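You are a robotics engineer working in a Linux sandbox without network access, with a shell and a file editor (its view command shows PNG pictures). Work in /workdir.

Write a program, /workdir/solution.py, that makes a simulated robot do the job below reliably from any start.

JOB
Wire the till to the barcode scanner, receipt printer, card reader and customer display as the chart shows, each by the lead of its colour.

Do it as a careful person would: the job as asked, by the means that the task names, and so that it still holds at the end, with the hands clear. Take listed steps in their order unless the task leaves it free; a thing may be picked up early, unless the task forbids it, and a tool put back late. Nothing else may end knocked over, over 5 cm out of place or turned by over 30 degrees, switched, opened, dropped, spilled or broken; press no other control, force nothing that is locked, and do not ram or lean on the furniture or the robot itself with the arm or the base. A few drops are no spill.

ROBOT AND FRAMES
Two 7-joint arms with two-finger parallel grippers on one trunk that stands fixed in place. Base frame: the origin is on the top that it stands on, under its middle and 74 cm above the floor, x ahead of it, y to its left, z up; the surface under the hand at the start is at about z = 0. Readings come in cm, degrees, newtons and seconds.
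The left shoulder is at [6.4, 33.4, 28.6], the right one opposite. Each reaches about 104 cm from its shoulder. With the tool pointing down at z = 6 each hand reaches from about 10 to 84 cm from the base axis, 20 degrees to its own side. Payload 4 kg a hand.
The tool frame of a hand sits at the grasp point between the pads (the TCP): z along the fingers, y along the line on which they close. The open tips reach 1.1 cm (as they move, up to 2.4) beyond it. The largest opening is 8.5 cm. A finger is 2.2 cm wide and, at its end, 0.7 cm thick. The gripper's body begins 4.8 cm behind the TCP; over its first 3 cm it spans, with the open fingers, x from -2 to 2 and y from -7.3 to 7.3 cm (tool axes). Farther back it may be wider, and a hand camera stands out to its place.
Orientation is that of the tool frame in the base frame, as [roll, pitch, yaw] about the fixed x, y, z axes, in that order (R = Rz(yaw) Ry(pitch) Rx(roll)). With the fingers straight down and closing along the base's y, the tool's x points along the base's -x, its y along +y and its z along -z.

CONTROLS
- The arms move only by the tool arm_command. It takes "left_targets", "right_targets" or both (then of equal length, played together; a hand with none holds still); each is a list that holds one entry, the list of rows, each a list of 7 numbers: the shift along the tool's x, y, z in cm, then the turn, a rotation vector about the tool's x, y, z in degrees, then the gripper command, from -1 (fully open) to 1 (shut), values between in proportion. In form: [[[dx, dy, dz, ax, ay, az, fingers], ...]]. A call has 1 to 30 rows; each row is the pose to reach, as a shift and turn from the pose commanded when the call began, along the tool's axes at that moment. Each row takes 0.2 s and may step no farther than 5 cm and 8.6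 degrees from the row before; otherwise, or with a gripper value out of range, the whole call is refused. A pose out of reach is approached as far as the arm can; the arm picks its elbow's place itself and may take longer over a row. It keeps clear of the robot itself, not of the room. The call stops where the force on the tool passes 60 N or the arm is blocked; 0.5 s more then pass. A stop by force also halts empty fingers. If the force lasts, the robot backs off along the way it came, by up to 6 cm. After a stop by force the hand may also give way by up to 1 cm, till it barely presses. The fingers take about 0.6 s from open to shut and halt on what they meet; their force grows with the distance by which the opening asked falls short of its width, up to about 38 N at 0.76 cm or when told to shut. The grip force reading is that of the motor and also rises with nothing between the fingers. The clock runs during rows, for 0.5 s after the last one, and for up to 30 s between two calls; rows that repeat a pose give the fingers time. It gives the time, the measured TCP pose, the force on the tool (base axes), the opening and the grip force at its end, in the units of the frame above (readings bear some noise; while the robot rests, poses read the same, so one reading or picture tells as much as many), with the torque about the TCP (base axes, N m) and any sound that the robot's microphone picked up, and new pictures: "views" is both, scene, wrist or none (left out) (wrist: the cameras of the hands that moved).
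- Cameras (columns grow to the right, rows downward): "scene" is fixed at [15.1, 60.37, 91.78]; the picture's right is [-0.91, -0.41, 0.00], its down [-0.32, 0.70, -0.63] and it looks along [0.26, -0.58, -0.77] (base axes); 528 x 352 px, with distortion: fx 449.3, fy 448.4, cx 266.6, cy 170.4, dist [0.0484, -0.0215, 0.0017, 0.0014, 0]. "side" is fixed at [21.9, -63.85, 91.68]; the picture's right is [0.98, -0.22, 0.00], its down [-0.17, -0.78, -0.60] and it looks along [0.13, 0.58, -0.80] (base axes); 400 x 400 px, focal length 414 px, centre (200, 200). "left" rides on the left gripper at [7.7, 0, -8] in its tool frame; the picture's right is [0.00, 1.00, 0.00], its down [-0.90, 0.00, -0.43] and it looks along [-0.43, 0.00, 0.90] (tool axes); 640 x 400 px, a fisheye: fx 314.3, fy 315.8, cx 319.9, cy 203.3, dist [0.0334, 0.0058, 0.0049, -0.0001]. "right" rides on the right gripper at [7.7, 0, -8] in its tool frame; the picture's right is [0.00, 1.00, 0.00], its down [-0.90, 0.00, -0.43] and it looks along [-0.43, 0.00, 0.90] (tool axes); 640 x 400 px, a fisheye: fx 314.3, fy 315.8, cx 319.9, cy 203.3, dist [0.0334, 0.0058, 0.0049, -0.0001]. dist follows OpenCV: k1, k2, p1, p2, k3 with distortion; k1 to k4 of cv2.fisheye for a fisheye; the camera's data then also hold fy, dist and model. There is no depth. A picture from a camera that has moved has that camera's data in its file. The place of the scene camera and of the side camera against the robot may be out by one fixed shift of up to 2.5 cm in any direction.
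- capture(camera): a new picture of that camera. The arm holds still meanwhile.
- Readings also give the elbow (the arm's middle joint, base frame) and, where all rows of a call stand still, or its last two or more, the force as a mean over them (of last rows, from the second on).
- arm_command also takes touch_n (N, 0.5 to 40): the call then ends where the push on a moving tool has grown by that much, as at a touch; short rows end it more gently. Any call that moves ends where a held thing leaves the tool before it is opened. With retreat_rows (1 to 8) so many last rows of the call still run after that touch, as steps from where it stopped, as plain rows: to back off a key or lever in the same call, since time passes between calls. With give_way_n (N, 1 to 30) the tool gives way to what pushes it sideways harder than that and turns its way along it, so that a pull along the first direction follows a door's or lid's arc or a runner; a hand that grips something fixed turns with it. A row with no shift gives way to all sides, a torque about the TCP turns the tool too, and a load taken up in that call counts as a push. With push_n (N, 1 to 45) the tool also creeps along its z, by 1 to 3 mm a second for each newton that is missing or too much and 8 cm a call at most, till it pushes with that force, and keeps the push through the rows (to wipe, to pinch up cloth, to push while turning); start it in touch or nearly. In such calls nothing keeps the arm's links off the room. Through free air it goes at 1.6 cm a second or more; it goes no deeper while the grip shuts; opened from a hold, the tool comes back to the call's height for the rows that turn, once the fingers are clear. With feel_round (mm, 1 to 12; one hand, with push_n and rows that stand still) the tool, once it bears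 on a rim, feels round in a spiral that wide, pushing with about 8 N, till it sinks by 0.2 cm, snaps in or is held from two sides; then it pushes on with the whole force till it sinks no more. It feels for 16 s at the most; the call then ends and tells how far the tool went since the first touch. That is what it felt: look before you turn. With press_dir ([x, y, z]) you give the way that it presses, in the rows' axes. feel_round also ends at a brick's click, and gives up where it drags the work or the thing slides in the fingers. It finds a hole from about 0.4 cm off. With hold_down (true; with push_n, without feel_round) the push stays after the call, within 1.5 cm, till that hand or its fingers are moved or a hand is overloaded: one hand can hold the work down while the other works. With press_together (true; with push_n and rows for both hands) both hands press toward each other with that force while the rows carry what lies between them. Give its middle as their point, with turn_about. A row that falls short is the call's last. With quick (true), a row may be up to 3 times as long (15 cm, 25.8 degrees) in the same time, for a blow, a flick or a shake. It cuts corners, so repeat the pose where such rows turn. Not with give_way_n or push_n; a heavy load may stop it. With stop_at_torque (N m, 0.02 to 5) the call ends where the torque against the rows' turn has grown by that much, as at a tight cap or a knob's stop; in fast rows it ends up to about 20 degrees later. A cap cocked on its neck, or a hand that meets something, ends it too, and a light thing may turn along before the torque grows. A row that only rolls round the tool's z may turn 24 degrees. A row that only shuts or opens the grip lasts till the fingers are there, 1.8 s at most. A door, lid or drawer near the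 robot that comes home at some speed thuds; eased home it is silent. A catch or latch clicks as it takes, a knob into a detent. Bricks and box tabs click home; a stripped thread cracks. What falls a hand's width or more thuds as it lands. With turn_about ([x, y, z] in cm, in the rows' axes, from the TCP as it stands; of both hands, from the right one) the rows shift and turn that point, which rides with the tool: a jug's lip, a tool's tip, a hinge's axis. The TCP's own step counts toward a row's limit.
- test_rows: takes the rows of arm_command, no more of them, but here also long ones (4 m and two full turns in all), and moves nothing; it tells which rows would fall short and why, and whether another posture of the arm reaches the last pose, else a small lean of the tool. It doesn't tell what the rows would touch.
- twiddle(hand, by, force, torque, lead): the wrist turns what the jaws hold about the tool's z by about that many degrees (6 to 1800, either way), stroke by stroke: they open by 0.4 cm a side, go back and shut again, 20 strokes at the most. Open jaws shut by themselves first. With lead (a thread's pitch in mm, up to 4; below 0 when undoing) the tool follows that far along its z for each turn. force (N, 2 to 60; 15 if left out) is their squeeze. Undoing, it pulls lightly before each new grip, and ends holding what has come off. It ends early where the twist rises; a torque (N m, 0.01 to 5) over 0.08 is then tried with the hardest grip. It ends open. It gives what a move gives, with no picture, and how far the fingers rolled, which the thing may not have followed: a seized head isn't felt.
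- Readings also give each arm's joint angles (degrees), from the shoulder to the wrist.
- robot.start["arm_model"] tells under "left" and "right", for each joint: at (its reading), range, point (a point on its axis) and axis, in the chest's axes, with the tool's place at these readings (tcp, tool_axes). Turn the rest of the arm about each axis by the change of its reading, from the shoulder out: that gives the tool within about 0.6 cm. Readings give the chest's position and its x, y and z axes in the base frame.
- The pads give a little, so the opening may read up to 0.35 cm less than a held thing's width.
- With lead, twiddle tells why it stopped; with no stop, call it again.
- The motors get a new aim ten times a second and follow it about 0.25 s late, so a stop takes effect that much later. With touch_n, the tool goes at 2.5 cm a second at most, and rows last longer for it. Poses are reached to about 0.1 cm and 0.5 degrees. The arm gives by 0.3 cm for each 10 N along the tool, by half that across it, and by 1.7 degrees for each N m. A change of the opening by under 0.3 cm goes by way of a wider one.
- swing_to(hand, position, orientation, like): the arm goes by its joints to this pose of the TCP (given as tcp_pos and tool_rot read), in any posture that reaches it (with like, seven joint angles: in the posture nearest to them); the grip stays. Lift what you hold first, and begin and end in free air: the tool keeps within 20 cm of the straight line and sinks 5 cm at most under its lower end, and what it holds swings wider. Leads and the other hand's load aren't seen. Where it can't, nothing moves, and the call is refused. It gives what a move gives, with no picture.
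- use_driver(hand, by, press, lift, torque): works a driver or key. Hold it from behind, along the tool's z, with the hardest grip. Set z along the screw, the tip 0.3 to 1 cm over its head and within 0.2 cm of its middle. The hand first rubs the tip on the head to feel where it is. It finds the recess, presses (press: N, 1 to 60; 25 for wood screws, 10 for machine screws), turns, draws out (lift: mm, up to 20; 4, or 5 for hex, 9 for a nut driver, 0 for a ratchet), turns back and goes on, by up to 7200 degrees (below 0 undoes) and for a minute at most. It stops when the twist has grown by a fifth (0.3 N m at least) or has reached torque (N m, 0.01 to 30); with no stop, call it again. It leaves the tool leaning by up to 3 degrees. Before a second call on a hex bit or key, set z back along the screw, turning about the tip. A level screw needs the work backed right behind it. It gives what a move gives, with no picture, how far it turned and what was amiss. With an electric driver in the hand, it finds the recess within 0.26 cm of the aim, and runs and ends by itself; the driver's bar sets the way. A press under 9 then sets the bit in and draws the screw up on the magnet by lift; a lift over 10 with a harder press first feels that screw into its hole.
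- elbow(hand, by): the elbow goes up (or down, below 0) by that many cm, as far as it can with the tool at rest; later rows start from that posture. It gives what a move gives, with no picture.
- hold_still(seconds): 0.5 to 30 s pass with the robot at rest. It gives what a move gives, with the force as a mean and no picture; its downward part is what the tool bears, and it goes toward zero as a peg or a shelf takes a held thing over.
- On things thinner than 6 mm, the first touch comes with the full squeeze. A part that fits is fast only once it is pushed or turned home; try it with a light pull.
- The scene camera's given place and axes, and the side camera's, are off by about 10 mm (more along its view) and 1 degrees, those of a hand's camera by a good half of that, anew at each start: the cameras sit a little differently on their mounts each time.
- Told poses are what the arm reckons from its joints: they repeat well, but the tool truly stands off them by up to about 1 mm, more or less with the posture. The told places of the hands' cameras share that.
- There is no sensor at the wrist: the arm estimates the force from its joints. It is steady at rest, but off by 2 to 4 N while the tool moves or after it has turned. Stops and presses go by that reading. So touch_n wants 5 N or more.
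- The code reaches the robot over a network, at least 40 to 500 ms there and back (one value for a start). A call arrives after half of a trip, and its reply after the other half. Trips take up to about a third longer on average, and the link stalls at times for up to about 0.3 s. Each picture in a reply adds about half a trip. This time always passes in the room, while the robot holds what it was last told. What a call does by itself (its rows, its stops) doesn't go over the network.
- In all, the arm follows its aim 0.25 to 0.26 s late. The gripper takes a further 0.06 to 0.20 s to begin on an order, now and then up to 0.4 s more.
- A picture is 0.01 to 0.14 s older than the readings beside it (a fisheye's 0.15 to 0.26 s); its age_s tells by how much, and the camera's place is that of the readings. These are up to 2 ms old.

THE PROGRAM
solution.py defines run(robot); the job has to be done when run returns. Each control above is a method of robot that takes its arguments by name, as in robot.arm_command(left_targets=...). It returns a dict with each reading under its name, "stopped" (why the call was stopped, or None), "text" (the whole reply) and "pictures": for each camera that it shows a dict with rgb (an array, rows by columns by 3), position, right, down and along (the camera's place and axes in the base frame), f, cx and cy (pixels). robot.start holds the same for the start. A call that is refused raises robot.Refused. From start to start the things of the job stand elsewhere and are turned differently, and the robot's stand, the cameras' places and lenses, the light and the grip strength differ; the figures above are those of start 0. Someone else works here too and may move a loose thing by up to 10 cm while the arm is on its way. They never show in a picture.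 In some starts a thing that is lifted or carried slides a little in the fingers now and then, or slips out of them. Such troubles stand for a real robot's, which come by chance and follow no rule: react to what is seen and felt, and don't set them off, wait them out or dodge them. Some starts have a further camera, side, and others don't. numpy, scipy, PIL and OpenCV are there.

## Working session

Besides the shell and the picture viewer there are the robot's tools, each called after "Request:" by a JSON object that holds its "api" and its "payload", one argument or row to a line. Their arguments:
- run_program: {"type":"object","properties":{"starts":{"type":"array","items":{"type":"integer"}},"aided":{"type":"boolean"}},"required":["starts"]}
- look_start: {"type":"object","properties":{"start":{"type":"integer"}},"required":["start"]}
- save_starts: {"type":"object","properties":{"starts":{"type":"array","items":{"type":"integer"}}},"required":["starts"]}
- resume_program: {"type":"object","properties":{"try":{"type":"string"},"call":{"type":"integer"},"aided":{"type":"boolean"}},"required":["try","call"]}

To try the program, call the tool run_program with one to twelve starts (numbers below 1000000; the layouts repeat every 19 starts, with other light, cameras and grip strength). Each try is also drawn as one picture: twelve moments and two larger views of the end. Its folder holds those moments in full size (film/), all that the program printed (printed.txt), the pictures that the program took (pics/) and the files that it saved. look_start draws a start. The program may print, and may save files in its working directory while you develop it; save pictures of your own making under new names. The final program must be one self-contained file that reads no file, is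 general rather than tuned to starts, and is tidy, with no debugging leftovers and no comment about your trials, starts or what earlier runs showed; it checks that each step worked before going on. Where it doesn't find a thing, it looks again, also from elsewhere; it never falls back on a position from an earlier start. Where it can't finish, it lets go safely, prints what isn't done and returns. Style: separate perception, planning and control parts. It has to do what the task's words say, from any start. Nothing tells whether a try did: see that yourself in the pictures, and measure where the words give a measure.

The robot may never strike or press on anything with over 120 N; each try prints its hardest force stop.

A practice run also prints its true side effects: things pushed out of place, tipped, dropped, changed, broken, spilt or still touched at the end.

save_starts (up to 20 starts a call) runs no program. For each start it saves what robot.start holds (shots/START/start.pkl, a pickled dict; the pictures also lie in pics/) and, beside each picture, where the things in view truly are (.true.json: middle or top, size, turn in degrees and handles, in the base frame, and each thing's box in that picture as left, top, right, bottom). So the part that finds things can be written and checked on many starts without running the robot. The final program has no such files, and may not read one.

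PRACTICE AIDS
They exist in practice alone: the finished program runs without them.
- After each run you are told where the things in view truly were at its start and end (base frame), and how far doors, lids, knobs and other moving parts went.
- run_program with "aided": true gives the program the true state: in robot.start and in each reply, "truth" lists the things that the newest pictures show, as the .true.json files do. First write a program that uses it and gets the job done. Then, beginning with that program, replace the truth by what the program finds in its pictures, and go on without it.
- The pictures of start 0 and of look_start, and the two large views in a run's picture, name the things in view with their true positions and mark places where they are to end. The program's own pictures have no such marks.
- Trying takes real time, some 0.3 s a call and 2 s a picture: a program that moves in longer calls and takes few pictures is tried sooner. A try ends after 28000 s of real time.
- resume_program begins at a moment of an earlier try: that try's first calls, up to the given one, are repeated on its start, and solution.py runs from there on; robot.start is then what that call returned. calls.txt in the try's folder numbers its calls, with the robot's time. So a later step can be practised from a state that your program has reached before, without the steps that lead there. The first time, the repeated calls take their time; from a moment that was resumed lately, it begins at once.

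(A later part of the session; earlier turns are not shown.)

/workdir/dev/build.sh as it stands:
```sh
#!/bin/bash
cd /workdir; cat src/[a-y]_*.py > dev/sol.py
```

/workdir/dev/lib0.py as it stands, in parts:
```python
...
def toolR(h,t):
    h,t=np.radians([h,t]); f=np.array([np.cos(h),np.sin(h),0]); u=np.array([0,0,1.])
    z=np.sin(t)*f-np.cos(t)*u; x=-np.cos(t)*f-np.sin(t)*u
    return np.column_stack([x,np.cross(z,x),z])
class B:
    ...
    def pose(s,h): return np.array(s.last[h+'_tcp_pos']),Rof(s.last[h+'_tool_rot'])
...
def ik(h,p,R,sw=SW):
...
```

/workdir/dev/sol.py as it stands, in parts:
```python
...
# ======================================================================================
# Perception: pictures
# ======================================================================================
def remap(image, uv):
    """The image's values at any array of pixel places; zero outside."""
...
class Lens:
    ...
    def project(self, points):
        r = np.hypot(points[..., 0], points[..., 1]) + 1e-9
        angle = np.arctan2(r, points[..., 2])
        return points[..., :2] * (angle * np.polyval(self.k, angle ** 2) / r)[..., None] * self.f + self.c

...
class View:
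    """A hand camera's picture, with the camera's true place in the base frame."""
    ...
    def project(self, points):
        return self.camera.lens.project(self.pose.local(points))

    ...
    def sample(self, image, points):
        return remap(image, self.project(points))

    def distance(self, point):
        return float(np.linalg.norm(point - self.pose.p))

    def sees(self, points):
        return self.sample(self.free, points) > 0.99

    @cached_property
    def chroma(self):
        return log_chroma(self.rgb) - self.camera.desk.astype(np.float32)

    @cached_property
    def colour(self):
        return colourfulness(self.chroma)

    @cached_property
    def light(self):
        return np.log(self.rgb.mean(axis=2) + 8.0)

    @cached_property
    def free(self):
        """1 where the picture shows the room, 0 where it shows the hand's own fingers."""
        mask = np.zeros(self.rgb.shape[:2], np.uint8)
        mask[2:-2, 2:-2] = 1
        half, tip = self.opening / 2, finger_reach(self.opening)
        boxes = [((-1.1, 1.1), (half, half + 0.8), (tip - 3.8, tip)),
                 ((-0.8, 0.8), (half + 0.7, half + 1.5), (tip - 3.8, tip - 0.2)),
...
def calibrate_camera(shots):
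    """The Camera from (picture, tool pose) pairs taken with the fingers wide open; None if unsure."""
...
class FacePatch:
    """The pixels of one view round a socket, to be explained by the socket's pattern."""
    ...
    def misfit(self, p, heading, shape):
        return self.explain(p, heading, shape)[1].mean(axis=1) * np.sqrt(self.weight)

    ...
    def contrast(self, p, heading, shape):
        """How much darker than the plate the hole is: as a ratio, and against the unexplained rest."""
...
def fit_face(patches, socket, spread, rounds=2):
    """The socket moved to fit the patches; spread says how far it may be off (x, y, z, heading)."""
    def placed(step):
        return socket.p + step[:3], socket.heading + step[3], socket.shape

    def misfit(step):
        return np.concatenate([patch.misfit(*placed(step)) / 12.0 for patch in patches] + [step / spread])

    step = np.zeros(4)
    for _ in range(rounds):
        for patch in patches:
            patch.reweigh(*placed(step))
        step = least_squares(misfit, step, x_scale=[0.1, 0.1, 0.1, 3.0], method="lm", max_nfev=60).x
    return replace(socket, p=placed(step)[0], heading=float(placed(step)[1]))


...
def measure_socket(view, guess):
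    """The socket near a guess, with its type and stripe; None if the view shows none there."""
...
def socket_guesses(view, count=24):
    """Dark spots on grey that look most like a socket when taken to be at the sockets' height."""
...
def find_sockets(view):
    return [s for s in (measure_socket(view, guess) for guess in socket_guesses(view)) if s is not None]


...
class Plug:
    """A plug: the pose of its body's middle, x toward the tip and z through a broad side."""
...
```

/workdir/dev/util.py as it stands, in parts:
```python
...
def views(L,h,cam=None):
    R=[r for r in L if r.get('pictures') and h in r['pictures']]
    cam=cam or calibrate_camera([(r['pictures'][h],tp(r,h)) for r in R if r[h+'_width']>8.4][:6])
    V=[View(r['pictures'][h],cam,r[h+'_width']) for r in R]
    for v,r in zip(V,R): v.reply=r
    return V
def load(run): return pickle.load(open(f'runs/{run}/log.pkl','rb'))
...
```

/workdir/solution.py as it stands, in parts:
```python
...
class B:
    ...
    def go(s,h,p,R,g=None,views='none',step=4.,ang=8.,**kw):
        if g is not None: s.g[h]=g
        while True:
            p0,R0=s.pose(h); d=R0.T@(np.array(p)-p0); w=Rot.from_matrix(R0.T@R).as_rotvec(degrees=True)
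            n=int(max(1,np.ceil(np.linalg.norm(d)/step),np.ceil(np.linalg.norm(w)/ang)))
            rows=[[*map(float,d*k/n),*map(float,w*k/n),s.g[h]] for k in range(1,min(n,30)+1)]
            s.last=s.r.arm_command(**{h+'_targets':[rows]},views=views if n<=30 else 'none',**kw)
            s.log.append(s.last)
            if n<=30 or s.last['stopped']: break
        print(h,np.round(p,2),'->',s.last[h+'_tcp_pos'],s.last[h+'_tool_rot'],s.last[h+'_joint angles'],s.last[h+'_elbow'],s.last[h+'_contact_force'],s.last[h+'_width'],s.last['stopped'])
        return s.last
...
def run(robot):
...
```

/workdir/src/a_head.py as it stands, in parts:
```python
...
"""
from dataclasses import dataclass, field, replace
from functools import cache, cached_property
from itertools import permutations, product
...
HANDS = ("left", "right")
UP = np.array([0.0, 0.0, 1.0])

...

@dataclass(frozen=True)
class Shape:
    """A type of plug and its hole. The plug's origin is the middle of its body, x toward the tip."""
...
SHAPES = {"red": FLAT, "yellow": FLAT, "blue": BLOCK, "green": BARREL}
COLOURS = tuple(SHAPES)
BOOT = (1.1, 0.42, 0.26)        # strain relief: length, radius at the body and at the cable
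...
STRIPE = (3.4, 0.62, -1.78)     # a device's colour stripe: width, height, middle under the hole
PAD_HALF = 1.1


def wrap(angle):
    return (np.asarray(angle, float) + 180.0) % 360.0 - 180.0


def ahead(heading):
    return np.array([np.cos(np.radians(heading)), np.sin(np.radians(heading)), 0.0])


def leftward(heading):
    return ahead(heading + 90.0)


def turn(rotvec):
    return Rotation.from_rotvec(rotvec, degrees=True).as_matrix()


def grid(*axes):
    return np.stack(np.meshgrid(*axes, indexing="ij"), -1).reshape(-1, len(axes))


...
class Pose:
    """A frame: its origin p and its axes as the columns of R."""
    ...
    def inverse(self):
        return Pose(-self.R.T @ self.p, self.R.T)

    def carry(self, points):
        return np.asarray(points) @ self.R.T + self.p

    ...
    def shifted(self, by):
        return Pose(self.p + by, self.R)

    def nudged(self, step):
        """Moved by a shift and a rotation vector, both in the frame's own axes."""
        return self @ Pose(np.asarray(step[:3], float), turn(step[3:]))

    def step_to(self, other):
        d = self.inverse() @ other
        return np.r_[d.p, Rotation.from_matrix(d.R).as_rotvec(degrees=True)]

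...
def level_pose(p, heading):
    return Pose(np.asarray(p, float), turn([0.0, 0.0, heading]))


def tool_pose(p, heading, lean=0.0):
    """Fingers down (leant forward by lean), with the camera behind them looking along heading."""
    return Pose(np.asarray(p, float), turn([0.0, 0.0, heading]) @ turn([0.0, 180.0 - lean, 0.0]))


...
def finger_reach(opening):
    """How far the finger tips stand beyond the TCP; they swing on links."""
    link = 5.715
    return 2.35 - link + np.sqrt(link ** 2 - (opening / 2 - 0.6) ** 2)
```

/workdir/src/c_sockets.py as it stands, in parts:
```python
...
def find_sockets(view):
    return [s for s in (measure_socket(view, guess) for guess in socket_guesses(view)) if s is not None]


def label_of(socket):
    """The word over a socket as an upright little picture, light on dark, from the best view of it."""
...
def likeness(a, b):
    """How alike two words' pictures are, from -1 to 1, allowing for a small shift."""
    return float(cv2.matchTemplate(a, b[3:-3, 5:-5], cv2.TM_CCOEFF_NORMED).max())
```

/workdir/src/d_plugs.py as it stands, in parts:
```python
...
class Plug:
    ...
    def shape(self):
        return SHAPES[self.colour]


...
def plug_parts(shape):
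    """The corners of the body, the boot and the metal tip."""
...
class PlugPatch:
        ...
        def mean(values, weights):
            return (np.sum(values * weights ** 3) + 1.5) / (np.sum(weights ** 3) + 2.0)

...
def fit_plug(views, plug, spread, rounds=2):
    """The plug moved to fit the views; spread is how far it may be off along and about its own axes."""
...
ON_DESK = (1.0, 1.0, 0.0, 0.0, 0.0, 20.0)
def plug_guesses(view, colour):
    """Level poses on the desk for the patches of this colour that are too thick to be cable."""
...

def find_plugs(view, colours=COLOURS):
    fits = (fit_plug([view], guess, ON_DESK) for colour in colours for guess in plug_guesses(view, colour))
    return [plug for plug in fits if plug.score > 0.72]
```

```bash
cd /workdir; cat > src/e_bench.py <<'E'

# ======================================================================================
# Perception: what is known of the desk
# ======================================================================================

def seated_pose(socket, short=0.0):
    """The pose of a plug that is home in the socket, or short of it by so much."""
    return level_pose(socket.p - (socket.shape.length / 2 + short) * ahead(socket.heading), socket.heading)


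def combined(old, new):
    """Two measurements of one socket as one."""
    best, other = sorted((old, new), key=lambda s: s.error)
    share = best.error ** 2 / (best.error ** 2 + other.error ** 2)
    return replace(best, p=best.p + share * (other.p - best.p), views=old.views + new.views,
                   heading=best.heading + share * float(wrap(other.heading - best.heading)))


class Bench:
    """The sockets and plugs seen so far, and which socket each end of each lead belongs in."""

    def __init__(self):
        self.sockets = []       # all that were seen, before they are told apart
        self.ports = {}         # (colour, TILL or DEVICE) -> Socket
        self.filled = set()     # the ports that hold their plug
        self.plugs = []         # the loose plugs

    def note_sockets(self, view):
        for socket in find_sockets(view):
            twins = [s for s in self.sockets if np.linalg.norm(s.p - socket.p) < 2.5]
            self.sockets = [s for s in self.sockets if s not in twins] + [reduce(combined, twins, socket)]

    def till_sockets(self):
        """The plain sockets that stand side by side on one front, with that front's heading."""
        plain = [s for s in self.sockets if s.stripe is None]

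        def row_of(socket):
            places = seated_pose(socket).local([s.p for s in plain]) - (socket.shape.length / 2, 0.0, 0.0)
            return [s for s, (x, y, _) in zip(plain, places) if abs(x) < 0.8 + 0.06 * abs(y) and abs(y) < 21.0]

        row = max(map(row_of, plain), key=len, default=[])
        if len(row) < len(COLOURS):
            return row
        row = sorted(row, key=lambda s: s.error)[:len(COLOURS)]
        points = np.array([s.p for s in row])
        normal = np.linalg.svd(points[:, :2] - points[:, :2].mean(axis=0))[2][1]
        normal *= np.sign(normal @ ahead(row[0].heading)[:2])
        return [replace(s, heading=float(np.degrees(np.arctan2(normal[1], normal[0])))) for s in row]

    def device_socket(self, colour):
        matching = (s for s in self.sockets if s.stripe == colour and s.shape == SHAPES[colour])
        return min(matching, key=lambda s: s.error, default=None)

    def work_out_wiring(self):
        """Pairs each device with the till's socket that bears the same word. False if unsure."""
        till, devices = self.till_sockets(), [self.device_socket(colour) for colour in COLOURS]
        if len(till) < len(COLOURS) or None in devices:
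            return False
        words = {s: label_of(s) for s in till + devices}
        ranking = sorted(((sum(likeness(words[t], words[d]) for t, d in zip(order, devices)), order)
                          for order in permutations(till)
                          if all(t.shape == d.shape for t, d in zip(order, devices))), key=lambda r: -r[0])
        if len(ranking) < 2 or ranking[0][0] - ranking[1][0] < 0.3:
            return False
        for colour, socket, device in zip(COLOURS, ranking[0][1], devices):
            self.ports[colour, TILL], self.ports[colour, DEVICE] = socket, device
        self.plugs = [plug for plug in self.plugs if self.before_row(plug.pose.p)]
        return True

    def open_ports(self, colour=None):
        return [port for port in self.ports if port not in self.filled and colour in (None, port[0])]

    def before_row(self, point):
        """Whether a point lies on the robot's side of the appliances' backs, and in none of them."""
        if not self.ports:
            return True
        till = self.ports[COLOURS[0], TILL]
        return (point - till.p) @ ahead(till.heading) < 10.0 and self.clearance(point[None]) > 0.0

    def clearance(self, points):
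        """The least distance of the points from the till and the devices."""
        least = np.inf
        for (colour, end), socket in self.ports.items():
            width, setback, height = TILL_OUTLINE if end == TILL else DEVICE_OUTLINES[colour]
            local = np.abs(level_pose(socket.p * (1, 1, 0), socket.heading).local(points) - (DEPTH, 0.0, 0.0))
            for box in ((DEPTH, width / 2, FRONT_HEIGHT), (DEPTH - setback, width / 2, height)):
                beyond = local - box
                least = min(least, np.where(beyond.max(axis=-1) > 0, np.linalg.norm(np.maximum(beyond, 0), axis=-1),
                                            beyond.max(axis=-1)).min())
        return least

    def note_plugs(self, view):
        """Takes in the loose plugs that the view shows, and forgets those that it should have shown."""
        for colour in COLOURS:
            seated = [seated_pose(self.ports[port]).p for port in self.filled if port[0] == colour]
            kept = []
            found = sorted(find_plugs(view, colour), key=lambda plug: -plug.score)
            hidden = [plug for plug in self.plugs if plug.colour == colour and not shows(view, plug)]
            for plug in found + hidden:
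                if (self.before_row(plug.pose.p) and not any(in_line(view, plug.pose.p, p) for p in seated)
                        and all(np.linalg.norm(plug.pose.p - other.pose.p) > 1.2 for other in kept)):
                    kept.append(plug)
            limit = 2 - len(seated) if self.ports else None
            self.plugs = [plug for plug in self.plugs if plug.colour != colour] + kept[:limit]

    def forget(self, plug):
        self.plugs = [other for other in self.plugs if other is not plug]


def shows(view, plug):
    """Whether the view has the plug's place in plain sight."""
    return view.distance(plug.pose.p) < 36.0 and view.sees(plug.pose.carry(np.concatenate(plug_parts(plug.shape)))).all()


def in_line(view, a, b):
    """Whether a lies about on the camera's line of sight to b."""
    ray = (b - view.pose.p) / view.distance(b)
    return np.linalg.norm(np.cross(a - view.pose.p, ray)) < 1.6
E
cat > src/f_kinematics.py <<'E'

# ======================================================================================
# Planning: postures of the arms
# ======================================================================================

SIDE = {"left": 1.0, "right": -1.0}
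SHOULDER = np.array([6.0, 33.0, 28.6])
UPPER_ARM, FOREARM, WRIST_TO_TCP = 42.08, 31.43, 30.95
JOINT_LOW = np.array([-175.0, -126.0, -175.0, 2.0, -175.0, -117.0, -175.0])
JOINT_HIGH = np.array([175.0, 126.0, 175.0, 145.0, 175.0, 117.0, 175.0])
SWIVELS = np.arange(-50.0, 71.0, 5.0)       # of the elbow about the line from shoulder to wrist; + is outward
PARK = np.array([20.0, 44.0, 32.0])


def on_side(hand, point):
    return np.asarray(point, float) * (1.0, SIDE[hand], 1.0)


def other_hand(hand):
    return HANDS[1 - HANDS.index(hand)]


def postures(hand, pose):
    """Joint angles that reach the pose, for each swivel and both ways to bend the wrist, with costs."""
    side, shoulder = SIDE[hand], on_side(hand, SHOULDER)
    wrist = pose.p - WRIST_TO_TCP * pose.R[:, 2]
    span = np.linalg.norm(wrist - shoulder)
    if (not UPPER_ARM - FOREARM < span < UPPER_ARM + FOREARM
            or np.linalg.norm((pose.p - on_side(other_hand(hand), PARK))[:2]) < 20.0):
        return np.zeros((2 * len(SWIVELS), 7)), np.full(2 * len(SWIVELS), np.inf)
    axis = (wrist - shoulder) / span
    up = UP - axis[2] * axis
    up /= np.linalg.norm(up)
    along = (UPPER_ARM ** 2 - FOREARM ** 2 + span ** 2) / (2 * span)
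    swivel = np.radians(SWIVELS)[:, None]
    elbow = shoulder + along * axis + np.sqrt(UPPER_ARM ** 2 - along ** 2) * (
        np.cos(swivel) * up + side * np.sin(swivel) * np.cross(up, axis))
    frame, angles = Rotation.identity(len(SWIVELS)), []
    for link in (elbow - shoulder, wrist - elbow, pose.R[:, 2]):
        x, y, z = frame.apply(link, inverse=True).T
        angles += [np.arctan2(y, x), np.arctan2(np.hypot(x, y), z)]
        frame = frame * Rotation.from_euler("ZY", np.column_stack(angles[-2:]))
    x, y, _ = frame.apply(-pose.R[:, 0], inverse=True).T
    joints = np.degrees(np.column_stack(angles + [np.arctan2(y, x)])) * (-side, 1, side, 1, side, 1, side)
    joints = wrap(np.concatenate([joints, joints * (1, 1, 1, 1, 1, -1, 1) + (0, 0, 0, 0, 180, 0, 180)]))
    margin = np.minimum(joints - JOINT_LOW, JOINT_HIGH - joints) * (1, 1, 1, 2.5, 1, 1, 1)
    cost = np.sum(np.maximum(25.0 - margin, 0.0) ** 2, axis=1) / 100.0 + np.tile((SWIVELS - 5.0) ** 2 / 2500.0, 2)
    return joints, np.where((margin.min(axis=1) > 7.0) & np.tile(elbow[:, 2] > 32.0, 2), cost, np.inf)


def plan_postures(hand, poses, start=None, end=None, spin=False):
    """The cheapest unbroken chain of postures through the poses, and its cost (inf if there is none).

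    start and end are joint angles to join on to. With spin, the empty hand may turn the long way round.
    """
    stages = [postures(hand, pose) for pose in poses]
    if start is not None:
        stages.insert(0, (np.array([start]), np.zeros(1)))
    if end is not None:
        stages[-1] = (np.array([end]), np.zeros(1))
    total, choices = stages[0][1], []
    for (before, _), (after, cost) in zip(stages, stages[1:]):
        change = np.abs(after[:, None] - before[None]) * (1, 1, 1, 1, 1, 1, 0.15 if spin else 1)
        totals = total + np.where(change.max(axis=2) < 60.0, np.sum(change ** 2, axis=2) / 2500.0, np.inf)
        choices.append(totals.argmin(axis=1))
        total = totals.min(axis=1) + cost
    picks = [total.argmin()]
    for choice in reversed(choices):
        picks.insert(0, choice[picks[0]])
    return [joints[pick] for (joints, _), pick in zip(stages, picks)][-len(poses):], float(total.min())


def line(start, goal, step=12.0, angle=30.0):
    """Poses along the straight way, from the first after the start up to the goal."""
    way = start.step_to(goal)
    count = int(max(1, np.ceil(np.linalg.norm(way[:3]) / step), np.ceil(np.linalg.norm(way[3:]) / angle)))
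    return [start.nudged(way * k / count) for k in range(1, count + 1)]
E
python - <<'E'
s=open('src/a_head.py').read()
s=s.replace("import cache, cached_property","import cache, cached_property, reduce")
s=s.replace('UP = np.array','TILL, DEVICE = "till", "device"     # the two ends of a lead\nUP = np.array')
s=s.replace("PAD_HALF = 1.1\n","""FRONT_HEIGHT, DEPTH = 6.1, 14.0
# What stands round a socket: its width, and the setback and height of its tall part.
TILL_OUTLINE = (7.8, 6.5, 19.5)
DEVICE_OUTLINES = {"red": (8.5, 3.0, 13.2), "yellow": (12.5, 2.5, 9.5),
                   "blue": (9.5, 1.5, 8.1), "green": (10.5, 3.0, 14.6)}
PAD_HALF = 1.1
""")
open('src/a_head.py','w').write(s)
s=open('src/c_sockets.py').read()
s=s.replace("@dataclass\nclass Socket","@dataclass(eq=False)\nclass Socket")
open('src/c_sockets.py','w').write(s)
s=open('src/d_plugs.py').read()
s=s.replace("@dataclass\nclass Plug","@dataclass(eq=False)\nclass Plug")
s=s.replace('''def find_plugs(view, colours=COLOURS):
    fits = (fit_plug([view], guess, ON_DESK) for colour in colours for guess in plug_guesses(view, colour))''','''def find_plugs(view, colour):
    fits = (fit_plug([view], guess, ON_DESK) for guess in plug_guesses(view, colour))''')
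open('src/d_plugs.py','w').write(s)
E
dev/build.sh; cat > dev/tk.py <<'E'
from util import *
import lib0
for h,p,hd,l in (('left',(37,6,39),0,0),('right',(30,-10,10),-70,15)):
    P=tool_pose(p,hd,l); t=time.time(); q,c=postures(h,P); print(time.time()-t)
    q0,_=lib0.ik(h,p,lib0.toolR(hd,l),np.radians(SWIVELS)); print(abs(wrap(q-np.concatenate(q0[:2]))).max(), c.round(1))
import cProfile
V=views(load('003_start0'),'left')
cProfile.run('find_sockets(V[0])',sort='cumtime')
E
python dev/tk.py | head -50
```

```text
0.002185344696044922
8.526512829121202e-14 [inf inf 3.6 2.4 1.5 0.8 0.3 0.2 0.1 0.  0.  0.  0.  0.  0.1 0.2 0.3 0.5
 0.8 1.1 1.6 2.2 2.9 3.8 4.8 2.  1.5 1.2 1.2 1.4 2.  2.8 inf inf inf inf
 inf inf inf 2.7 1.8 1.2 0.9 0.9 1.1 1.6 2.2 2.9 3.8 4.8]
0.0007998943328857422
5.684341886080802e-14 [1.2 1.  0.8 0.6 0.5 0.4 0.2 0.2 0.1 0.  0.  0.  0.  0.  0.1 0.2 0.2 0.4
 0.5 0.6 0.8 1.  1.2 1.4 1.7 1.2 1.  0.8 0.7 1.3 2.6 inf inf inf inf 1.5
 0.4 0.  0.4 1.4 2.6 inf inf inf inf inf inf inf inf inf]
         949353 function calls (948120 primitive calls) in 5.233 seconds

   Ordered by: cumulative time

   ncalls  tottime  percall  cumtime  percall filename:lineno(function)
        1    0.000    0.000    5.233    5.233 {built-in method builtins.exec}
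        1    0.000    0.000    5.233    5.233 <string>:1(<module>)
        1    0.001    0.001    5.233    5.233 sol.py:494(find_sockets)
       25    0.000    0.000    4.375    0.175 sol.py:495(<genexpr>)
       24    0.003    0.000    4.375    0.182 sol.py:441(measure_socket)
       41    0.002    0.000    4.191    0.102 sol.py:417(fit_face)
       82    0.003    0.000    4.122    0.050 _util.py:684(inner)
       82    0.012    0.000    4.119    0.050 least_squares.py:266(least_squares)
       82    0.005    0.000    3.782    0.046 least_squares.py:46(call_minpack)
       82    0.059    0.001    3.543    0.043 {built-in method scipy.optimize._minpack._lmder}
     6165    0.021    0.000    3.354    0.001 _differentiable_functions.py:413(__call__)
     6165    0.011    0.000    3.321    0.001 least_squares.py:262(__call__)
     6165    0.067    0.000    3.311    0.001 sol.py:422(misfit)
     6288    0.050    0.000    3.298    0.001 sol.py:401(misfit)
     1233    0.061    0.000    3.139    0.003 _numdiff.py:278(approx_derivative)
     6423    0.557    0.000    3.079    0.000 sol.py:391(explain)
     1315    0.006    0.000    2.994    0.002 _differentiable_functions.py:739(jac)
     1315    0.010    0.000    2.959    0.002 _differentiable_functions.py:702(_update_jac)
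     1151    0.024    0.000    2.944    0.003 _differentiable_functions.py:438(__call__)
     1233    0.065    0.000    2.873    0.002 _numdiff.py:663(_dense_difference)
     4932    0.034    0.000    2.775    0.001 _numdiff.py:871(__call__)
     6468    0.236    0.000    1.580    0.000 sol.py:358(face_pattern)
    15730    1.343    0.000    1.343    0.000 sol.py:360(box)
        1    0.214    0.214    0.856    0.856 sol.py:462(socket_guesses)
     1397    0.006    0.000    0.724    0.001 _differentiable_functions.py:732(fun)
     2630    0.006    0.000    0.703    0.000 _differentiable_functions.py:696(_update_fun)
     6520    0.011    0.000    0.376    0.000 {method 'mean' of 'numpy.ndarray' objects}
     6602    0.071    0.000    0.368    0.000 _methods.py:117(_mean)
     6464    0.263    0.000    0.366    0.000 sol.py:351(face_hits)
       82    0.007    0.000    0.305    0.004 _differentiable_functions.py:533(__init__)
    13171    0.295    0.000    0.295    0.000 {method 'reduce' of 'numpy.ufunc' objects}
      140    0.001    0.000    0.280    0.002 sol.py:214(project)
     6483    0.213    0.000    0.259    0.000 _shape_base_impl.py:628(column_stack)
     6423    0.128    0.000    0.258    0.000 _linalg.py:382(solve)
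      148    0.163    0.001    0.218    0.001 sol.py:154(project)
       16    0.000    0.000    0.202    0.013 sol.py:220(sample)
    13010    0.082    0.000    0.098    0.000 sol.py:59(ahead)Traceback (most recent call last):
  File "/workdir/dev/tk.py", line 8, in <module>
    cProfile.run('find_sockets(V[0])',sort='cumtime')
    ~~~~~~~~~~~~^^^^^^^^^^^^^^^^^^^^^^^^^^^^^^^^^^^^^
    return _pyprofile._Utils(Profile).run(statement, filename, sort)
           ~~~~~~~~~~~~~~~~~~~~~~~~~~~~~~^^^^^^^^^^^^^^^^^^^^^^^^^^^
    self._show(prof, filename, sort)
    ~~~~~~~~~~^^^^^^^^^^^^^^^^^^^^^^
    prof.print_stats(sort)
    ~~~~~~~~~~~~~~~~^^^^^^
    pstats.Stats(self).strip_dirs().sort_stats(*sort).print_stats()
    ~~~~~~~~~~~~~~~~~~~~~~~~~~~~~~~~~~~~~~~~~~~~~~~~~~~~~~~~~~~~~^^
    self.print_line(func)
    ~~~~~~~~~~~~~~~^^^^^^
    print(func_std_string(func), file=self.stream)
    ~~~~~^^^^^^^^^^^^^^^^^^^^^^^^^^^^^^^^^^^^^^^^^
BrokenPipeError: [Errno 32] Broken pipe
```

```bash
cd /workdir; python - <<'E'
s=open('src/c_sockets.py').read()
s=s.replace('method="lm", max_nfev=60).x','method="lm", max_nfev=40,\n                             ftol=1e-3, xtol=1e-3).x')
s=s.replace('''    return [s for s in (measure_socket(view, guess) for guess in socket_guesses(view)) if s is not None]
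''','''    found = []
    for guess in socket_guesses(view):
        if all(np.linalg.norm(guess.p - s.p) > 3.5 for s in found):
            socket = measure_socket(view, guess)
            if socket is not None and socket.error < 0.3:
                found.append(socket)
    return found


def measure_between_fingers(view, socket, held):
    """The socket's place from what shows of it above a held plug; None if its hole isn't there."""
    usable = view.free * (view.any_colour < 0.5)
    for part in plug_parts(held.shape):
        outline = cv2.convexHull(np.round(view.project(held.pose.carry(part * 1.04))).astype(np.int32))
        cv2.fillConvexPoly(usable, outline, 0.0)
    usable = cv2.erode(usable, np.ones((3, 3)))
    patch = FacePatch(view, socket, (-1.3, 1.3), (-0.9, 1.15), usable)
    if len(patch.rays) < 150:
        return None
    starts = (replace(socket, p=socket.p + x * ahead(socket.heading) + y * leftward(socket.heading))
              for x, y in grid(*[np.arange(-0.45, 0.46, 0.15)] * 2))
    start = min(starts, key=lambda s: np.sum(patch.misfit(s.p, s.heading, s.shape) ** 2))
    fitted = fit_face([patch], start, np.array([0.5, 0.5, 0.001, 0.01]))
    ratio, clarity = patch.contrast(fitted.p, fitted.heading, fitted.shape)
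    return fitted if ratio < 0.75 and clarity > 4.0 else None
''')
open('src/c_sockets.py','w').write(s)
s=open('src/b_view.py').read()
s=s.replace('''    @cached_property
    def light(self):''','''    @cached_property
    def any_colour(self):
        return np.max(list(self.colour.values()), axis=0)

    @cached_property
    def things(self):
        """Over 0.5 where the picture shows anything but the desk: lead colours and greys."""
        desk = self.camera.desk.astype(np.float32)
        return np.maximum(self.any_colour, 0.75 * (self.chroma @ -desk) / (desk @ desk))

    @cached_property
    def light(self):''')
open('src/b_view.py','w').write(s)
s=open('src/d_plugs.py').read()
s+='''

def trace_cable(view, plug, length=11.0, step=0.5):
    """Level frames along the cable from the plug's boot on, x pointing back toward the plug."""
    point = plug.pose.carry((-plug.shape.length / 2 - BOOT[0], 0.0, 0.0)) * (1, 1, 0)
    heading, frames = plug.pose.heading, []
    evidence = np.maximum(np.minimum(view.colour[plug.colour], 1.0), 0.4 * np.minimum(view.any_colour, 1.0))
    bends, reaches = np.arange(-30.0, 31.0, 3.0), np.arange(0.3, 1.6, 0.2)
    for _ in range(int(length / step)):
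        ways = np.array([ahead(heading + bend) for bend in bends])
        merit = view.sample(evidence, point + 0.3 * UP - reaches[:, None, None] * ways).mean(axis=0)
        best = np.argmax(ndimage.gaussian_filter1d(merit, 1.5) - 0.1 * (bends / 30.0) ** 2)
        if merit[best] < 0.35:
            break
        heading, point = heading + bends[best], point - step * ways[best]
        frames.append(level_pose(point, heading))
    return frames
'''
open('src/d_plugs.py','w').write(s)
E
cat > src/g_grasps.py <<'E'

# ======================================================================================
# Planning: grasps, routes and the order of work
# ======================================================================================

TRAVEL_HEIGHT = 18.0
STATIONS = (-0.35, -0.1, -0.7, -1.0, -1.3)      # of the pads along a plug that is to be plugged in


@dataclass
class Grasp:
    """Where the pads close: a level frame on the desk, with x along what they grip."""
    frame: Pose
    width: float
    opening: float
    crowding: float = 0.0       # the area of other things in the fingers' way

    @property
    def tool(self):
        gap = 0.2 if self.width > 1.0 else 0.07
        return tool_pose(self.frame.p + (finger_reach(self.width) + gap) * UP, self.frame.heading)


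@cache
def hand_outline(opening):
    """Points on the edges of the fingers, the gripper's body and its camera, in the tool frame."""
    half, tip = opening / 2, finger_reach(opening)
    z, x, y = np.array([(-24.0, 4.6, 4.6), (-9.5, 4.0, 4.6), (-9.0, 2.0, 6.7), (-7.2, 2.0, max(6.7, half + 3.0)),
                        (tip - 5.1, 1.9, half + 3.15), (tip - 4.3, 1.4, half + 2.8), (tip - 3.3, 1.1, half + 1.5),
                        (tip, 1.1, half + 0.75)]).T
    zs = np.r_[np.arange(z[0], tip, 0.5), tip]
    body = [np.column_stack([a * np.interp(zs, z, x), b * np.interp(zs, z, y), zs])
            for a, b in grid([-1, 1], [-1, -0.5, 0, 0.5, 1])]
    return np.concatenate(body + [grid([5.0, 7.5, 10.0], [-2.3, 0.0, 2.3], [-12.0, -9.0, -6.5])])


def occupied(views, points, colour=None):
    """Which points no view shows to be empty; things of the given colour count as empty."""
    full = np.ones(len(points), bool)
    for view in views:
        uv = view.project(points)
        thing = remap(view.things, uv) > 0.5
        if colour is not None:
            thing &= remap(view.colour[colour], uv) < 0.15
        full &= thing | (remap(view.free, uv) < 0.99)
    return full


def crowding(views, grasp, colour, own_too=True):
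    """The area of things where the fingers come down, and of other leads where they close."""
    def area(inner, outer, ignored):
        xs, ys, zs = np.arange(-1.3, 1.31, 0.2), np.arange(inner, outer, 0.12), np.arange(0.15, 2.6, 0.3)
        points = grasp.frame.carry(grid(xs, np.r_[ys, -ys], zs))
        return occupied(views, points, ignored).reshape(-1, len(zs)).any(axis=1).sum() * 0.2 * 0.12

    half = grasp.opening / 2
    return (area(half - 0.05, half + 0.9, None if own_too else colour)
            + area(min(grasp.width / 2 + 0.3, half - 0.1), half, colour))


def body_grasps(plug, stations=STATIONS):
    flat = level_pose(plug.pose.p * (1, 1, 0), plug.pose.heading)
    return [Grasp(flat.nudged([station, 0, 0, 0, 0, 0]), plug.shape.width, plug.shape.width + slack)
            for slack in (1.6, 1.1, 0.75) for station in stations]


def has_room(bench, grasp):
    return bench.clearance(grasp.tool.carry(hand_outline(grasp.opening))) > 0.25


def best_grasp(bench, views, grasps, colour):
    """The first of the grasps that has room and is clear of other things, else the least crowded."""
    best = None
    for grasp in grasps:
        if has_room(bench, grasp):
            grasp = replace(grasp, crowding=crowding(views, grasp, colour))
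            if grasp.crowding < 0.05:
                return grasp
            if best is None or grasp.crowding < best.crowding:
                best = grasp
    return best


def overhead_pose(plug):
    """The hand at travel height with its camera nearly straight above the plug."""
    heading = plug.pose.heading
    return tool_pose(plug.pose.p * (1, 1, 0) + 5.5 * ahead(heading) + TRAVEL_HEIGHT * UP, heading)


def socket_view_pose(socket, aside=0.0):
    """The hand at travel height, with the socket in view below the fingers."""
    spot = socket.p * (1, 1, 0) - 7.0 * ahead(socket.heading) + aside * leftward(socket.heading)
    return tool_pose(spot + TRAVEL_HEIGHT * UP, socket.heading, 15.0)


def at_height(pose, z):
    return pose.shifted((z - pose.p[2]) * UP)


def through(*poses):
    """The straight ways from each pose to the next as one list, the first pose included."""
    return [poses[0]] + [pose for a, b in zip(poses, poses[1:]) for pose in line(a, b)]


def plugging_route(plug, grasp, socket):
    """The tool's way from the grasp to the socket."""
    home = seated_pose(socket) @ plug.pose.inverse() @ grasp.tool
    return through(grasp.tool, at_height(grasp.tool, TRAVEL_HEIGHT), socket_view_pose(socket), home)


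def best_hand(route):
    """The hand that can best follow the route, its first posture and the cost."""
    plans = {hand: plan_postures(hand, route) for hand in HANDS}
    hand = min(HANDS, key=lambda h: plans[h][1])
    return hand, plans[hand][0][0], plans[hand][1]


def task_cost(bench, plug, port):
    """How little it suits to put this plug into this port next."""
    socket, colour = bench.ports[port], plug.colour
    seat = seated_pose(socket)
    grasps = [grasp for grasp in body_grasps(plug) if has_room(bench, grasp)]
    route = plugging_route(plug, (grasps or body_grasps(plug))[0], socket)
    cost = 0.1 * min(best_hand(route)[2], 40.0) + 0.05 * np.linalg.norm(plug.pose.p - socket.p) + 4.0 * (not grasps)
    if len(bench.open_ports(colour)) == 1:
        cost -= 6.0
    far_end = bench.ports[colour, DEVICE if port[1] == TILL else TILL]
    for other in bench.plugs:
        x, y, _ = seat.local(other.pose.p)
        if other.colour != colour:
            cost += np.exp(-(y / 3.0) ** 2 - (x / 12.0) ** 2)
        elif other is not plug:
            cost += 1.0 * (plug.pose.local(other.pose.p)[1] * seat.local(far_end.p)[1] < 0.0)
    return cost
E
cat > src/h_arms.py <<'E'

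# ======================================================================================
# Control: the arms
# ======================================================================================

WIDE_OPEN = 8.54


class Setback(Exception):
    """A step that didn't work out; the job goes on from a fresh look."""


class Rig:
    """The robot: its two arms, its latest readings and what it has heard."""

    def __init__(self, robot):
        self.robot, self.reply, self.sounds = robot, robot.start, []
        self.arms = {hand: Arm(self, hand) for hand in HANDS}

    def call(self, control, **arguments):
        """Runs a control; True if it ran to its end."""
        try:
            self.reply = getattr(self.robot, control)(**arguments)
        except self.robot.Refused as refusal:
            raise Setback(f"{control} was refused: {refusal}") from None
        self.sounds.append(str(self.reply.get("heard") or ""))
        return not self.reply["stopped"]

    def take(self, hand):
        """This hand's arm, with the other one out of its way."""
        self.arms[other_hand(hand)].park()
        return self.arms[hand]


class Arm:
    def __init__(self, rig, hand):
        self.rig, self.hand = rig, hand
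        self.asked_opening = WIDE_OPEN
        self.camera = None

    def reading(self, name):
        return self.rig.reply[f"{self.hand}_{name}"]

    @property
    def pose(self):
        axes = Rotation.from_euler("xyz", self.reading("tool_rot"), degrees=True).as_matrix()
        return Pose(np.array(self.reading("tcp_pos"), float), axes)

    @property
    def joints(self):
        return np.array(self.reading("joint angles"), float)

    @property
    def opening(self):
        return self.reading("width")

    def move(self, goal=None, opening=None, step=2.0, rest=2, **options):
        """Straight to the goal, step cm a row, then rest rows still. False if it was stopped."""
        if opening is not None:
            self.asked_opening = opening
        fingers = float(np.clip(1.0 - 2.0 * self.asked_opening / WIDE_OPEN, -1.0, 1.0))
        way = np.zeros(6) if goal is None else self.pose.step_to(goal)
        count = max(np.linalg.norm(way[:3]) / step, np.linalg.norm(way[3:]) / 6.0)
        count = int(min(np.ceil(count), 30 - rest))
        shares = [k / count for k in range(1, count + 1)] + [1.0] * rest
        rows = [[*map(float, way * share), fingers] for share in shares]
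        return self.rig.call("arm_command", **{f"{self.hand}_targets": [rows], "views": "none", **options})

    def reach(self, goal, **options):
        """A move that has to arrive."""
        if not self.move(goal, **options) or np.linalg.norm(self.pose.p - goal.p) > 1.0:
            raise Setback(f"the {self.hand} hand was held up on its way")

    def swing(self, pose, joints):
        angles = Rotation.from_matrix(pose.R).as_euler("xyz", degrees=True)
        if not self.rig.call("swing_to", hand=self.hand, position=pose.p.tolist(), orientation=angles.tolist(),
                             like=np.asarray(joints).tolist()):
            raise Setback(f"the {self.hand} arm was stopped: {self.rig.reply['stopped']}")

    def follow(self, poses, then=()):
        """Carries along the poses, in postures from which the later poses can be reached as well."""
        chain, cost = plan_postures(self.hand, [*poses, *then], start=self.joints)
        if not np.isfinite(cost):
            raise Setback(f"the {self.hand} arm has no way to carry this")
        for pose, joints in zip(poses, chain):
            self.swing(pose, joints)

    def rise(self, z=TRAVEL_HEIGHT):
        if self.pose.p[2] < z - 1.0:
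            self.move(at_height(self.pose, z), step=3.0, rest=1)

    def travel(self, goal, joints=None):
        """Takes the empty hand to a goal at travel height or above, by way of its hub if need be."""
        self.rise()
        route = line(self.pose, goal, step=20.0, angle=70.0)
        chain, cost = plan_postures(self.hand, route, start=self.joints, end=joints, spin=True)
        if not np.isfinite(cost):
            hub = tool_pose(on_side(self.hand, HUB), SIDE[self.hand] * 45.0)
            route = through(hub, goal)
            chain, cost = plan_postures(self.hand, route, end=joints, spin=True)
            if not np.isfinite(cost):
                raise Setback(f"the {self.hand} hand can't get to {goal.p.round()}")
            self.move(at_height(self.pose, HUB[2]), step=3.0, rest=1)
        for pose, posture in zip(route, chain):
            self.swing(pose, posture)

    def park(self):
        spot = tool_pose(on_side(self.hand, PARK), SIDE[self.hand] * 90.0)
        if np.linalg.norm(self.pose.p - spot.p) > 3.0:
            self.travel(spot)

    def picture(self):
        self.move(views="wrist")
        return self.rig.reply["pictures"][self.hand]

    def look(self):
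        return View(self.picture(), self.camera, self.opening)
E
sed -i 's/^PARK = .*/PARK, HUB = np.array([20.0, 44.0, 32.0]), np.array([32.0, 18.0, 34.0])/' src/f_kinematics.py
cat > src/i_job.py <<'E'

# ======================================================================================
# Control: the job
# ======================================================================================

LOOKOUTS = (((29.0, 8.0, 25.0), -25.0), ((29.0, 24.0, 25.0), 5.0))     # for the left hand: place, heading
MOST_STEPS = 45


class Wiring:
    def __init__(self, robot):
        self.rig, self.bench = Rig(robot), Bench()
        self.tries = Counter()

    # ---- finding things ----

    def look_from(self, pose):
        """A view by the hand that gets there best; None if neither does."""
        costs = {hand: plan_postures(hand, [pose])[1] + 0.05 * np.linalg.norm(arm.pose.p - pose.p)
                 for hand, arm in self.rig.arms.items()}
        hand = min(HANDS, key=costs.get)
        if not np.isfinite(costs[hand]):
            return None
        arm = self.rig.take(hand)
        arm.travel(pose)
        return arm.look()

    def first_looks(self):
        """Each hand looks over its half of the desk, and finds its camera's place from its fingers."""
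        start = {hand: (self.rig.reply["pictures"][hand], arm.pose) for hand, arm in self.rig.arms.items()}
        views = []
        for hand in reversed(HANDS):
            arm, shots = self.rig.take(hand), []
            for place, heading in LOOKOUTS:
                arm.travel(tool_pose(on_side(hand, place), SIDE[hand] * heading, 8.0))
                shots.append((arm.picture(), arm.pose))
            arm.camera = calibrate_camera(shots + [start[hand]])
            if arm.camera is None:
                raise Setback(f"the {hand} camera doesn't show its fingers clearly")
            views += [View(picture, arm.camera, arm.opening) for picture, _ in shots]
        return views

    def survey(self):
        """Finds the eight sockets and which of them belong together."""
        bench = self.bench
        for view in self.first_looks():
            bench.note_sockets(view)
            bench.note_plugs(view)
        for aside in (0.0, 4.0, -4.0):
            if bench.work_out_wiring():
                return
            for pose in row_view_poses(bench.sockets, aside):
                view = self.look_from(pose)
                if view is not None:
                    bench.note_sockets(view)
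                    if bench.work_out_wiring():
                        return
        raise Setback("the sockets and their labels weren't all found")

    def search_plugs(self):
        """Looks over the desk until each open port has a loose plug."""
        bench = self.bench
        for x, y, heading in ((30, 12, 0), (30, -12, 0), (22, 0, 0), (35, 30, 0), (35, -30, 0), (48, 22, -40)):
            view = self.look_from(tool_pose((x, y, 24.0), heading))
            if view is not None:
                bench.note_plugs(view)
            if len(bench.plugs) >= len(bench.open_ports()):
                return

    # ---- one plug ----

    def inspect_plug(self, arm, plug, joints):
        """The plug as seen from straight above, and that view."""
        arm.travel(overhead_pose(plug), joints)
        view = arm.look()
        self.bench.note_plugs(view)
        for seen in self.bench.plugs:
            way = plug.pose.step_to(seen.pose)
            if seen.colour == plug.colour and np.linalg.norm(way[:3]) < 2.0 and abs(way[5]) < 20.0:
                return seen, view
        raise Setback(f"the {plug.colour} plug isn't where it was")

    def pick(self, arm, plug, grasp, view):
        """Grips the plug's body; gives the plug in the tool frame."""
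        arm.reach(at_height(grasp.tool, 8.5), opening=grasp.opening, touch_n=10.0)
        views = [view, arm.look()]
        seen = fit_plug(views[1:], plug, ON_DESK)
        if seen.score < 0.7 or np.linalg.norm(seen.pose.p - plug.pose.p) > 0.8:
            self.bench.note_plugs(views[1])
            raise Setback(f"the {plug.colour} plug has moved")
        plug = fit_plug(views, seen, ON_DESK)
        lie = fit_plug(views, plug, (1.0, 1.0, 0.5, 0.0 if plug.shape.round else 20.0, 20.0, 20.0))
        grasp = best_grasp(self.bench, views, body_grasps(plug), plug.colour) or grasp
        print("  lie", plug.pose.step_to(lie.pose).round(2), round(plug.score, 2), round(lie.score, 2), "crowd", round(grasp.crowding, 2), grasp.opening, plug.pose.local(grasp.frame.p).round(2))
        self.bench.forget(plug)
        arm.reach(at_height(grasp.tool, 6.0), opening=grasp.opening)
        arm.reach(grasp.tool, step=0.5, touch_n=10.0)
        arm.move(opening=0.0, rest=1)
        if not -0.4 < arm.opening - grasp.width < 0.15:
            raise Setback(f"the grip on the {plug.colour} plug is {arm.opening} cm wide")
        x, _, z = arm.pose.local(plug.pose.p)
        arm.look()
        return Plug(plug.colour, Pose(np.array([x, 0.0, z]), turn([0.0, 180.0, 0.0])))

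    def sight_socket(self, arm, port):
        """Measures the port's socket anew from above."""
        socket = self.bench.ports[port]
        seen = measure_socket(arm.look(), socket)
        print("  sight", socket.p.round(2), round(socket.heading, 1), seen and (seen.p.round(2), round(seen.heading, 1), round(seen.error, 2)))
        if seen is not None and port[1] == DEVICE:
            self.bench.ports[port] = combined(socket, seen)

    def line_up(self, arm, held, socket):
        """Brings the plug before the socket, and measures the hole from there."""
        front = seated_pose(socket, held.shape.tip + 1.4) @ held.pose.inverse()
        arm.reach(front.nudged([0.0, 0.3 * arm.camera.true.p[1], 0.0, 0.0, 0.0, 0.0]), touch_n=10.0)
        view = arm.look()
        seen = measure_between_fingers(view, socket, replace(held, pose=view.tool @ held.pose))
        print("  line up", seen and seated_pose(socket).step_to(seated_pose(seen)).round(2))
        if seen is None:
            raise Setback(f"the {held.colour} plug's socket isn't where it was")
        return seen

    def push_home(self, arm, held, socket):
        """Pushes the plug in until it snaps; a loose device first slides back against the rail."""
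        for short, step in ((held.shape.tip + 0.4, 0.5), (held.shape.tip + 0.3, 0.5), (held.shape.tip - 0.3, 0.2)):
            arm.move(seated_pose(socket, short) @ held.pose.inverse(), step=step)
        way = arm.pose.R.T @ ahead(socket.heading)
        for _ in range(3):
            before = arm.pose
            arm.move(rest=12, push_n=20.0, press_dir=way.tolist())
            print("  push", seated_pose(socket).step_to(arm.pose @ held.pose).round(2), arm.reading("contact_force"), self.rig.sounds[-1])
            if "snap" in self.rig.sounds[-1]:
                return True
            if np.linalg.norm(arm.pose.p - before.p) < 0.15:
                break
        return False

    def connect(self, plug, port):
        bench, socket = self.bench, self.bench.ports[port]
        hand, joints, cost = best_hand(through(overhead_pose(plug), body_grasps(plug)[0].tool)
                                       + plugging_route(plug, body_grasps(plug)[0], socket))
        print(port, plug.pose.p.round(1), round(plug.pose.heading), hand, round(cost, 1))
        if not np.isfinite(cost):
            raise Setback("no hand can do it")
        arm = self.rig.take(hand)
        plug, view = self.inspect_plug(arm, plug, joints)
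        grasp = best_grasp(bench, [view], body_grasps(plug), plug.colour)
        if grasp is None or grasp.crowding > 0.3:
            raise Setback(f"blocked {grasp and grasp.crowding}")
        held = self.pick(arm, plug, grasp, view)
        above = socket_view_pose(socket, 3.0)
        arm.reach(at_height(arm.pose, 6.0), step=1.0)
        arm.follow(through(at_height(arm.pose, 12.0), above), then=line(above, seated_pose(socket) @ held.pose.inverse()))
        self.sight_socket(arm, port)
        socket = bench.ports[port]
        arm.reach(seated_pose(socket, 4.0).shifted(7.0 * UP) @ held.pose.inverse(), touch_n=10.0)
        socket = self.line_up(arm, held, socket)
        if not self.push_home(arm, held, socket):
            arm.look()
            arm.move(arm.pose.shifted(-5.0 * ahead(socket.heading)), step=0.5)
            raise Setback("no snap")
        home = arm.pose @ held.pose
        bench.ports[port] = replace(socket, p=socket.p + ((home.p - seated_pose(socket).p) * (1, 1, 0)))
        bench.filled.add(port)
        arm.move(opening=held.shape.width + 1.2, rest=1)
        arm.move(arm.pose.shifted(6.0 * UP - 0.8 * ahead(socket.heading)), step=1.5, rest=0)

    def let_go(self):
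        for arm in self.rig.arms.values():
            if arm.asked_opening == 0.0:
                if arm.opening > 0.15:
                    arm.move(at_height(arm.pose, 2.7), step=1.0, touch_n=8.0)
                arm.move(opening=arm.opening + 1.2, rest=1)
            arm.rise()

    def work(self):
        bench = self.bench
        self.survey()
        for port, s in bench.ports.items():
            print(port, s.p.round(2), round(s.heading, 1), round(s.error, 2))
        for _ in range(16):
            if not bench.open_ports():
                return
            try:
                if len(bench.plugs) < len(bench.open_ports()):
                    self.search_plugs()
                tasks = [(plug, port) for plug in bench.plugs for port in bench.open_ports(plug.colour)]
                tasks = [t for t in tasks if self.tries[t[1]] < 2]
                if not tasks:
                    return
                plug, port = min(tasks, key=lambda t: task_cost(bench, *t) + 10.0 * self.tries[t[1]])
                self.tries[port] += 1
                self.connect(plug, port)
                bench.note_plugs(self.look_from(socket_view_pose(bench.ports[port]).nudged([8, 0, 0, 0, -15, 0])))
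            except Setback as setback:
                print("  SETBACK", setback)
                self.let_go()


def row_view_poses(sockets, aside):
    """Poses from which to see the whole row of appliances, as far as its line is known."""
    if not sockets:
        return []
    best = min(sockets, key=lambda s: s.error)
    heading = float(np.median([s.heading for s in sockets]))
    return [socket_view_pose(replace(best, p=best.p + (k + aside) * leftward(heading), heading=heading))
            for k in sorted(np.arange(-75.0, 76.0, 15.0), key=abs)]


def run(robot):
    job = Wiring(robot)
    try:
        job.work()
    except Setback as setback:
        print("Stopped:", setback)
    job.let_go()
    for arm in job.rig.arms.values():
        arm.park()
    print("open:", job.bench.open_ports())
E
sed -i 's/^from dataclasses import/from collections import Counter\nfrom dataclasses import/' src/a_head.py
cat > src/z_debug.py <<'E'


import pickle as _pk, time as _t, traceback as _tb
_run = run
class _Spy:
    def __init__(s, r):
        s.r = r; s.start = r.start; s.Refused = r.Refused; s.log = [s.slim(r.start, 'start', {})]
    def slim(s, rep, name, kw):
        d = {k: v for k, v in rep.items() if k != 'pictures'}
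        d['pictures'] = {h: {k: v for k, v in p.items() if k != 'rgb'} for h, p in (rep.get('pictures') or {}).items()}
        d['call'] = (name, kw); d['wall'] = _t.time()
        return d
    def __getattr__(s, name):
        def f(**kw):
            rep = getattr(s.r, name)(**kw); s.log.append(s.slim(rep, name, kw))
            if rep.get('heard') or rep['stopped']: _print(f'      #{len(s.log)-1}', name, rep.get('heard'), rep['stopped'])
            return rep
        return f
_print = print
_spy = None
def print(*a): _print(f'#{len(_spy.log)-1}', *a)
def run(robot):
    global _spy
    np.set_printoptions(suppress=True, linewidth=200)
    _spy = _Spy(robot); t0 = _t.time()
    try:
        _run(_spy)
    except Exception:
        _print(_tb.format_exc())
    _print('wall', round(_t.time() - t0), 'cpu', round(_t.process_time()), 'sim', _spy.log[-1]['time'], 'calls', len(_spy.log), 'pics', sum(len(r['pictures']) for r in _spy.log))
    _pk.dump(_spy.log, open('slim.pkl', 'wb'))
E
cat > dev/build.sh <<'E'
#!/bin/bash
cd /workdir; cat src/[a-y]_*.py > dev/sol.py
if [ "$1" = final ]; then cp dev/sol.py solution.py; else cat dev/sol.py src/z_debug.py > solution.py; fi
python -c "import ast;ast.parse(open('solution.py').read())"
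E
dev/build.sh; cat > dev/tb.py <<'E'
from util import *
L=load('003_start0'); V=views(L,'left'); W=views(L,'right')
b=Bench()
for v in (V[0],V[28],V[29],W[3]):
    t=time.time(); b.note_sockets(v); t1=time.time(); b.note_plugs(v); print(t1-t,time.time()-t1,len(b.sockets),b.work_out_wiring())
for k,s in b.ports.items(): print(k,s.p.round(2),s.heading,s.error)
t=time.time()
for p in b.plugs:
    g=best_grasp(b,[V[0]],body_grasps(p),p.colour)
    print(p.colour,p.pose.p.round(1),g and (g.opening,g.crowding),[(k[1],round(task_cost(b,p,k),2)) for k in b.open_ports(p.colour)],len(trace_cable(V[0],p)))
print(time.time()-t)
W={s:label_of(s) for s in b.ports.values()}
print(np.round([[likeness(W[b.ports[c,TILL]],W[b.ports[d,DEVICE]]) for d in COLOURS] for c in COLOURS],2))
E
python dev/tb.py
```

```text
1.7735450267791748 0.7530906200408936 7 False
2.4502320289611816 1.1399710178375244 7 False
1.5324275493621826 0.699077844619751 7 False
2.8215131759643555 0.36785149574279785 8 True
('red', 'till') [ 42.82 -12.86   2.79] -0.18585938422045137 0.05906873422319823
('red', 'device') [40.17 26.41  2.8 ] 5.634091361373363 0.07930151697104088
('yellow', 'till') [42.87 -1.24  2.81] -0.18585938422045137 0.06702897134162458
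('yellow', 'device') [42.91 12.6   2.79] 0.205936860205434 0.059723894856400735
('blue', 'till') [42.89 -7.07  2.78] -0.18585938422045137 0.0892909564333936
('blue', 'device') [ 40.44 -30.9    2.79] -3.078198039198159 0.05598622709828961
('green', 'till') [ 42.83 -18.64   2.79] -0.18585938422045137 0.0522916659895873
('green', 'device') [ 40.46 -43.94   2.79] 1.2484566410583786 0.053436178811400045
red [ 25.  -21.9   0.5] (3.3, np.float64(0.0)) [('till', np.float64(2.12)), ('device', np.float64(4.14))] 22
red [ 20.3 -20.8   0.5] (2.45, np.float64(3.024)) [('till', np.float64(3.32)), ('device', np.float64(3.16))] 22
yellow [ 36.  -13.4   0.6] (3.3, np.float64(0.0)) [('till', np.float64(1.48)), ('device', np.float64(2.55))] 22
yellow [ 32.1 -15.8   0.5] (3.3, np.float64(0.0)) [('till', np.float64(2.7)), ('device', np.float64(1.74))] 22
blue [22.6  2.6  0.7] (3.2, np.float64(0.0)) [('till', np.float64(2.83)), ('device', np.float64(2.68))] 22
blue [27.3  3.7  0.7] (3.2, np.float64(0.12)) [('till', np.float64(1.65)), ('device', np.float64(3.63))] 22
green [32.4 -4.6  0.6] (2.8, np.float64(0.0)) [('till', np.float64(2.4)), ('device', np.float64(2.76))] 22
green [37.2 -3.7  0.6] (2.8, np.float64(0.264)) [('till', np.float64(1.31)), ('device', np.float64(3.74))] 22
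1.2626006603240967
[[0.85 0.53 0.29 0.49]
 [0.61 0.88 0.28 0.44]
 [0.57 0.38 0.89 0.3 ]
 [0.51 0.37 0.2  0.91]]
```

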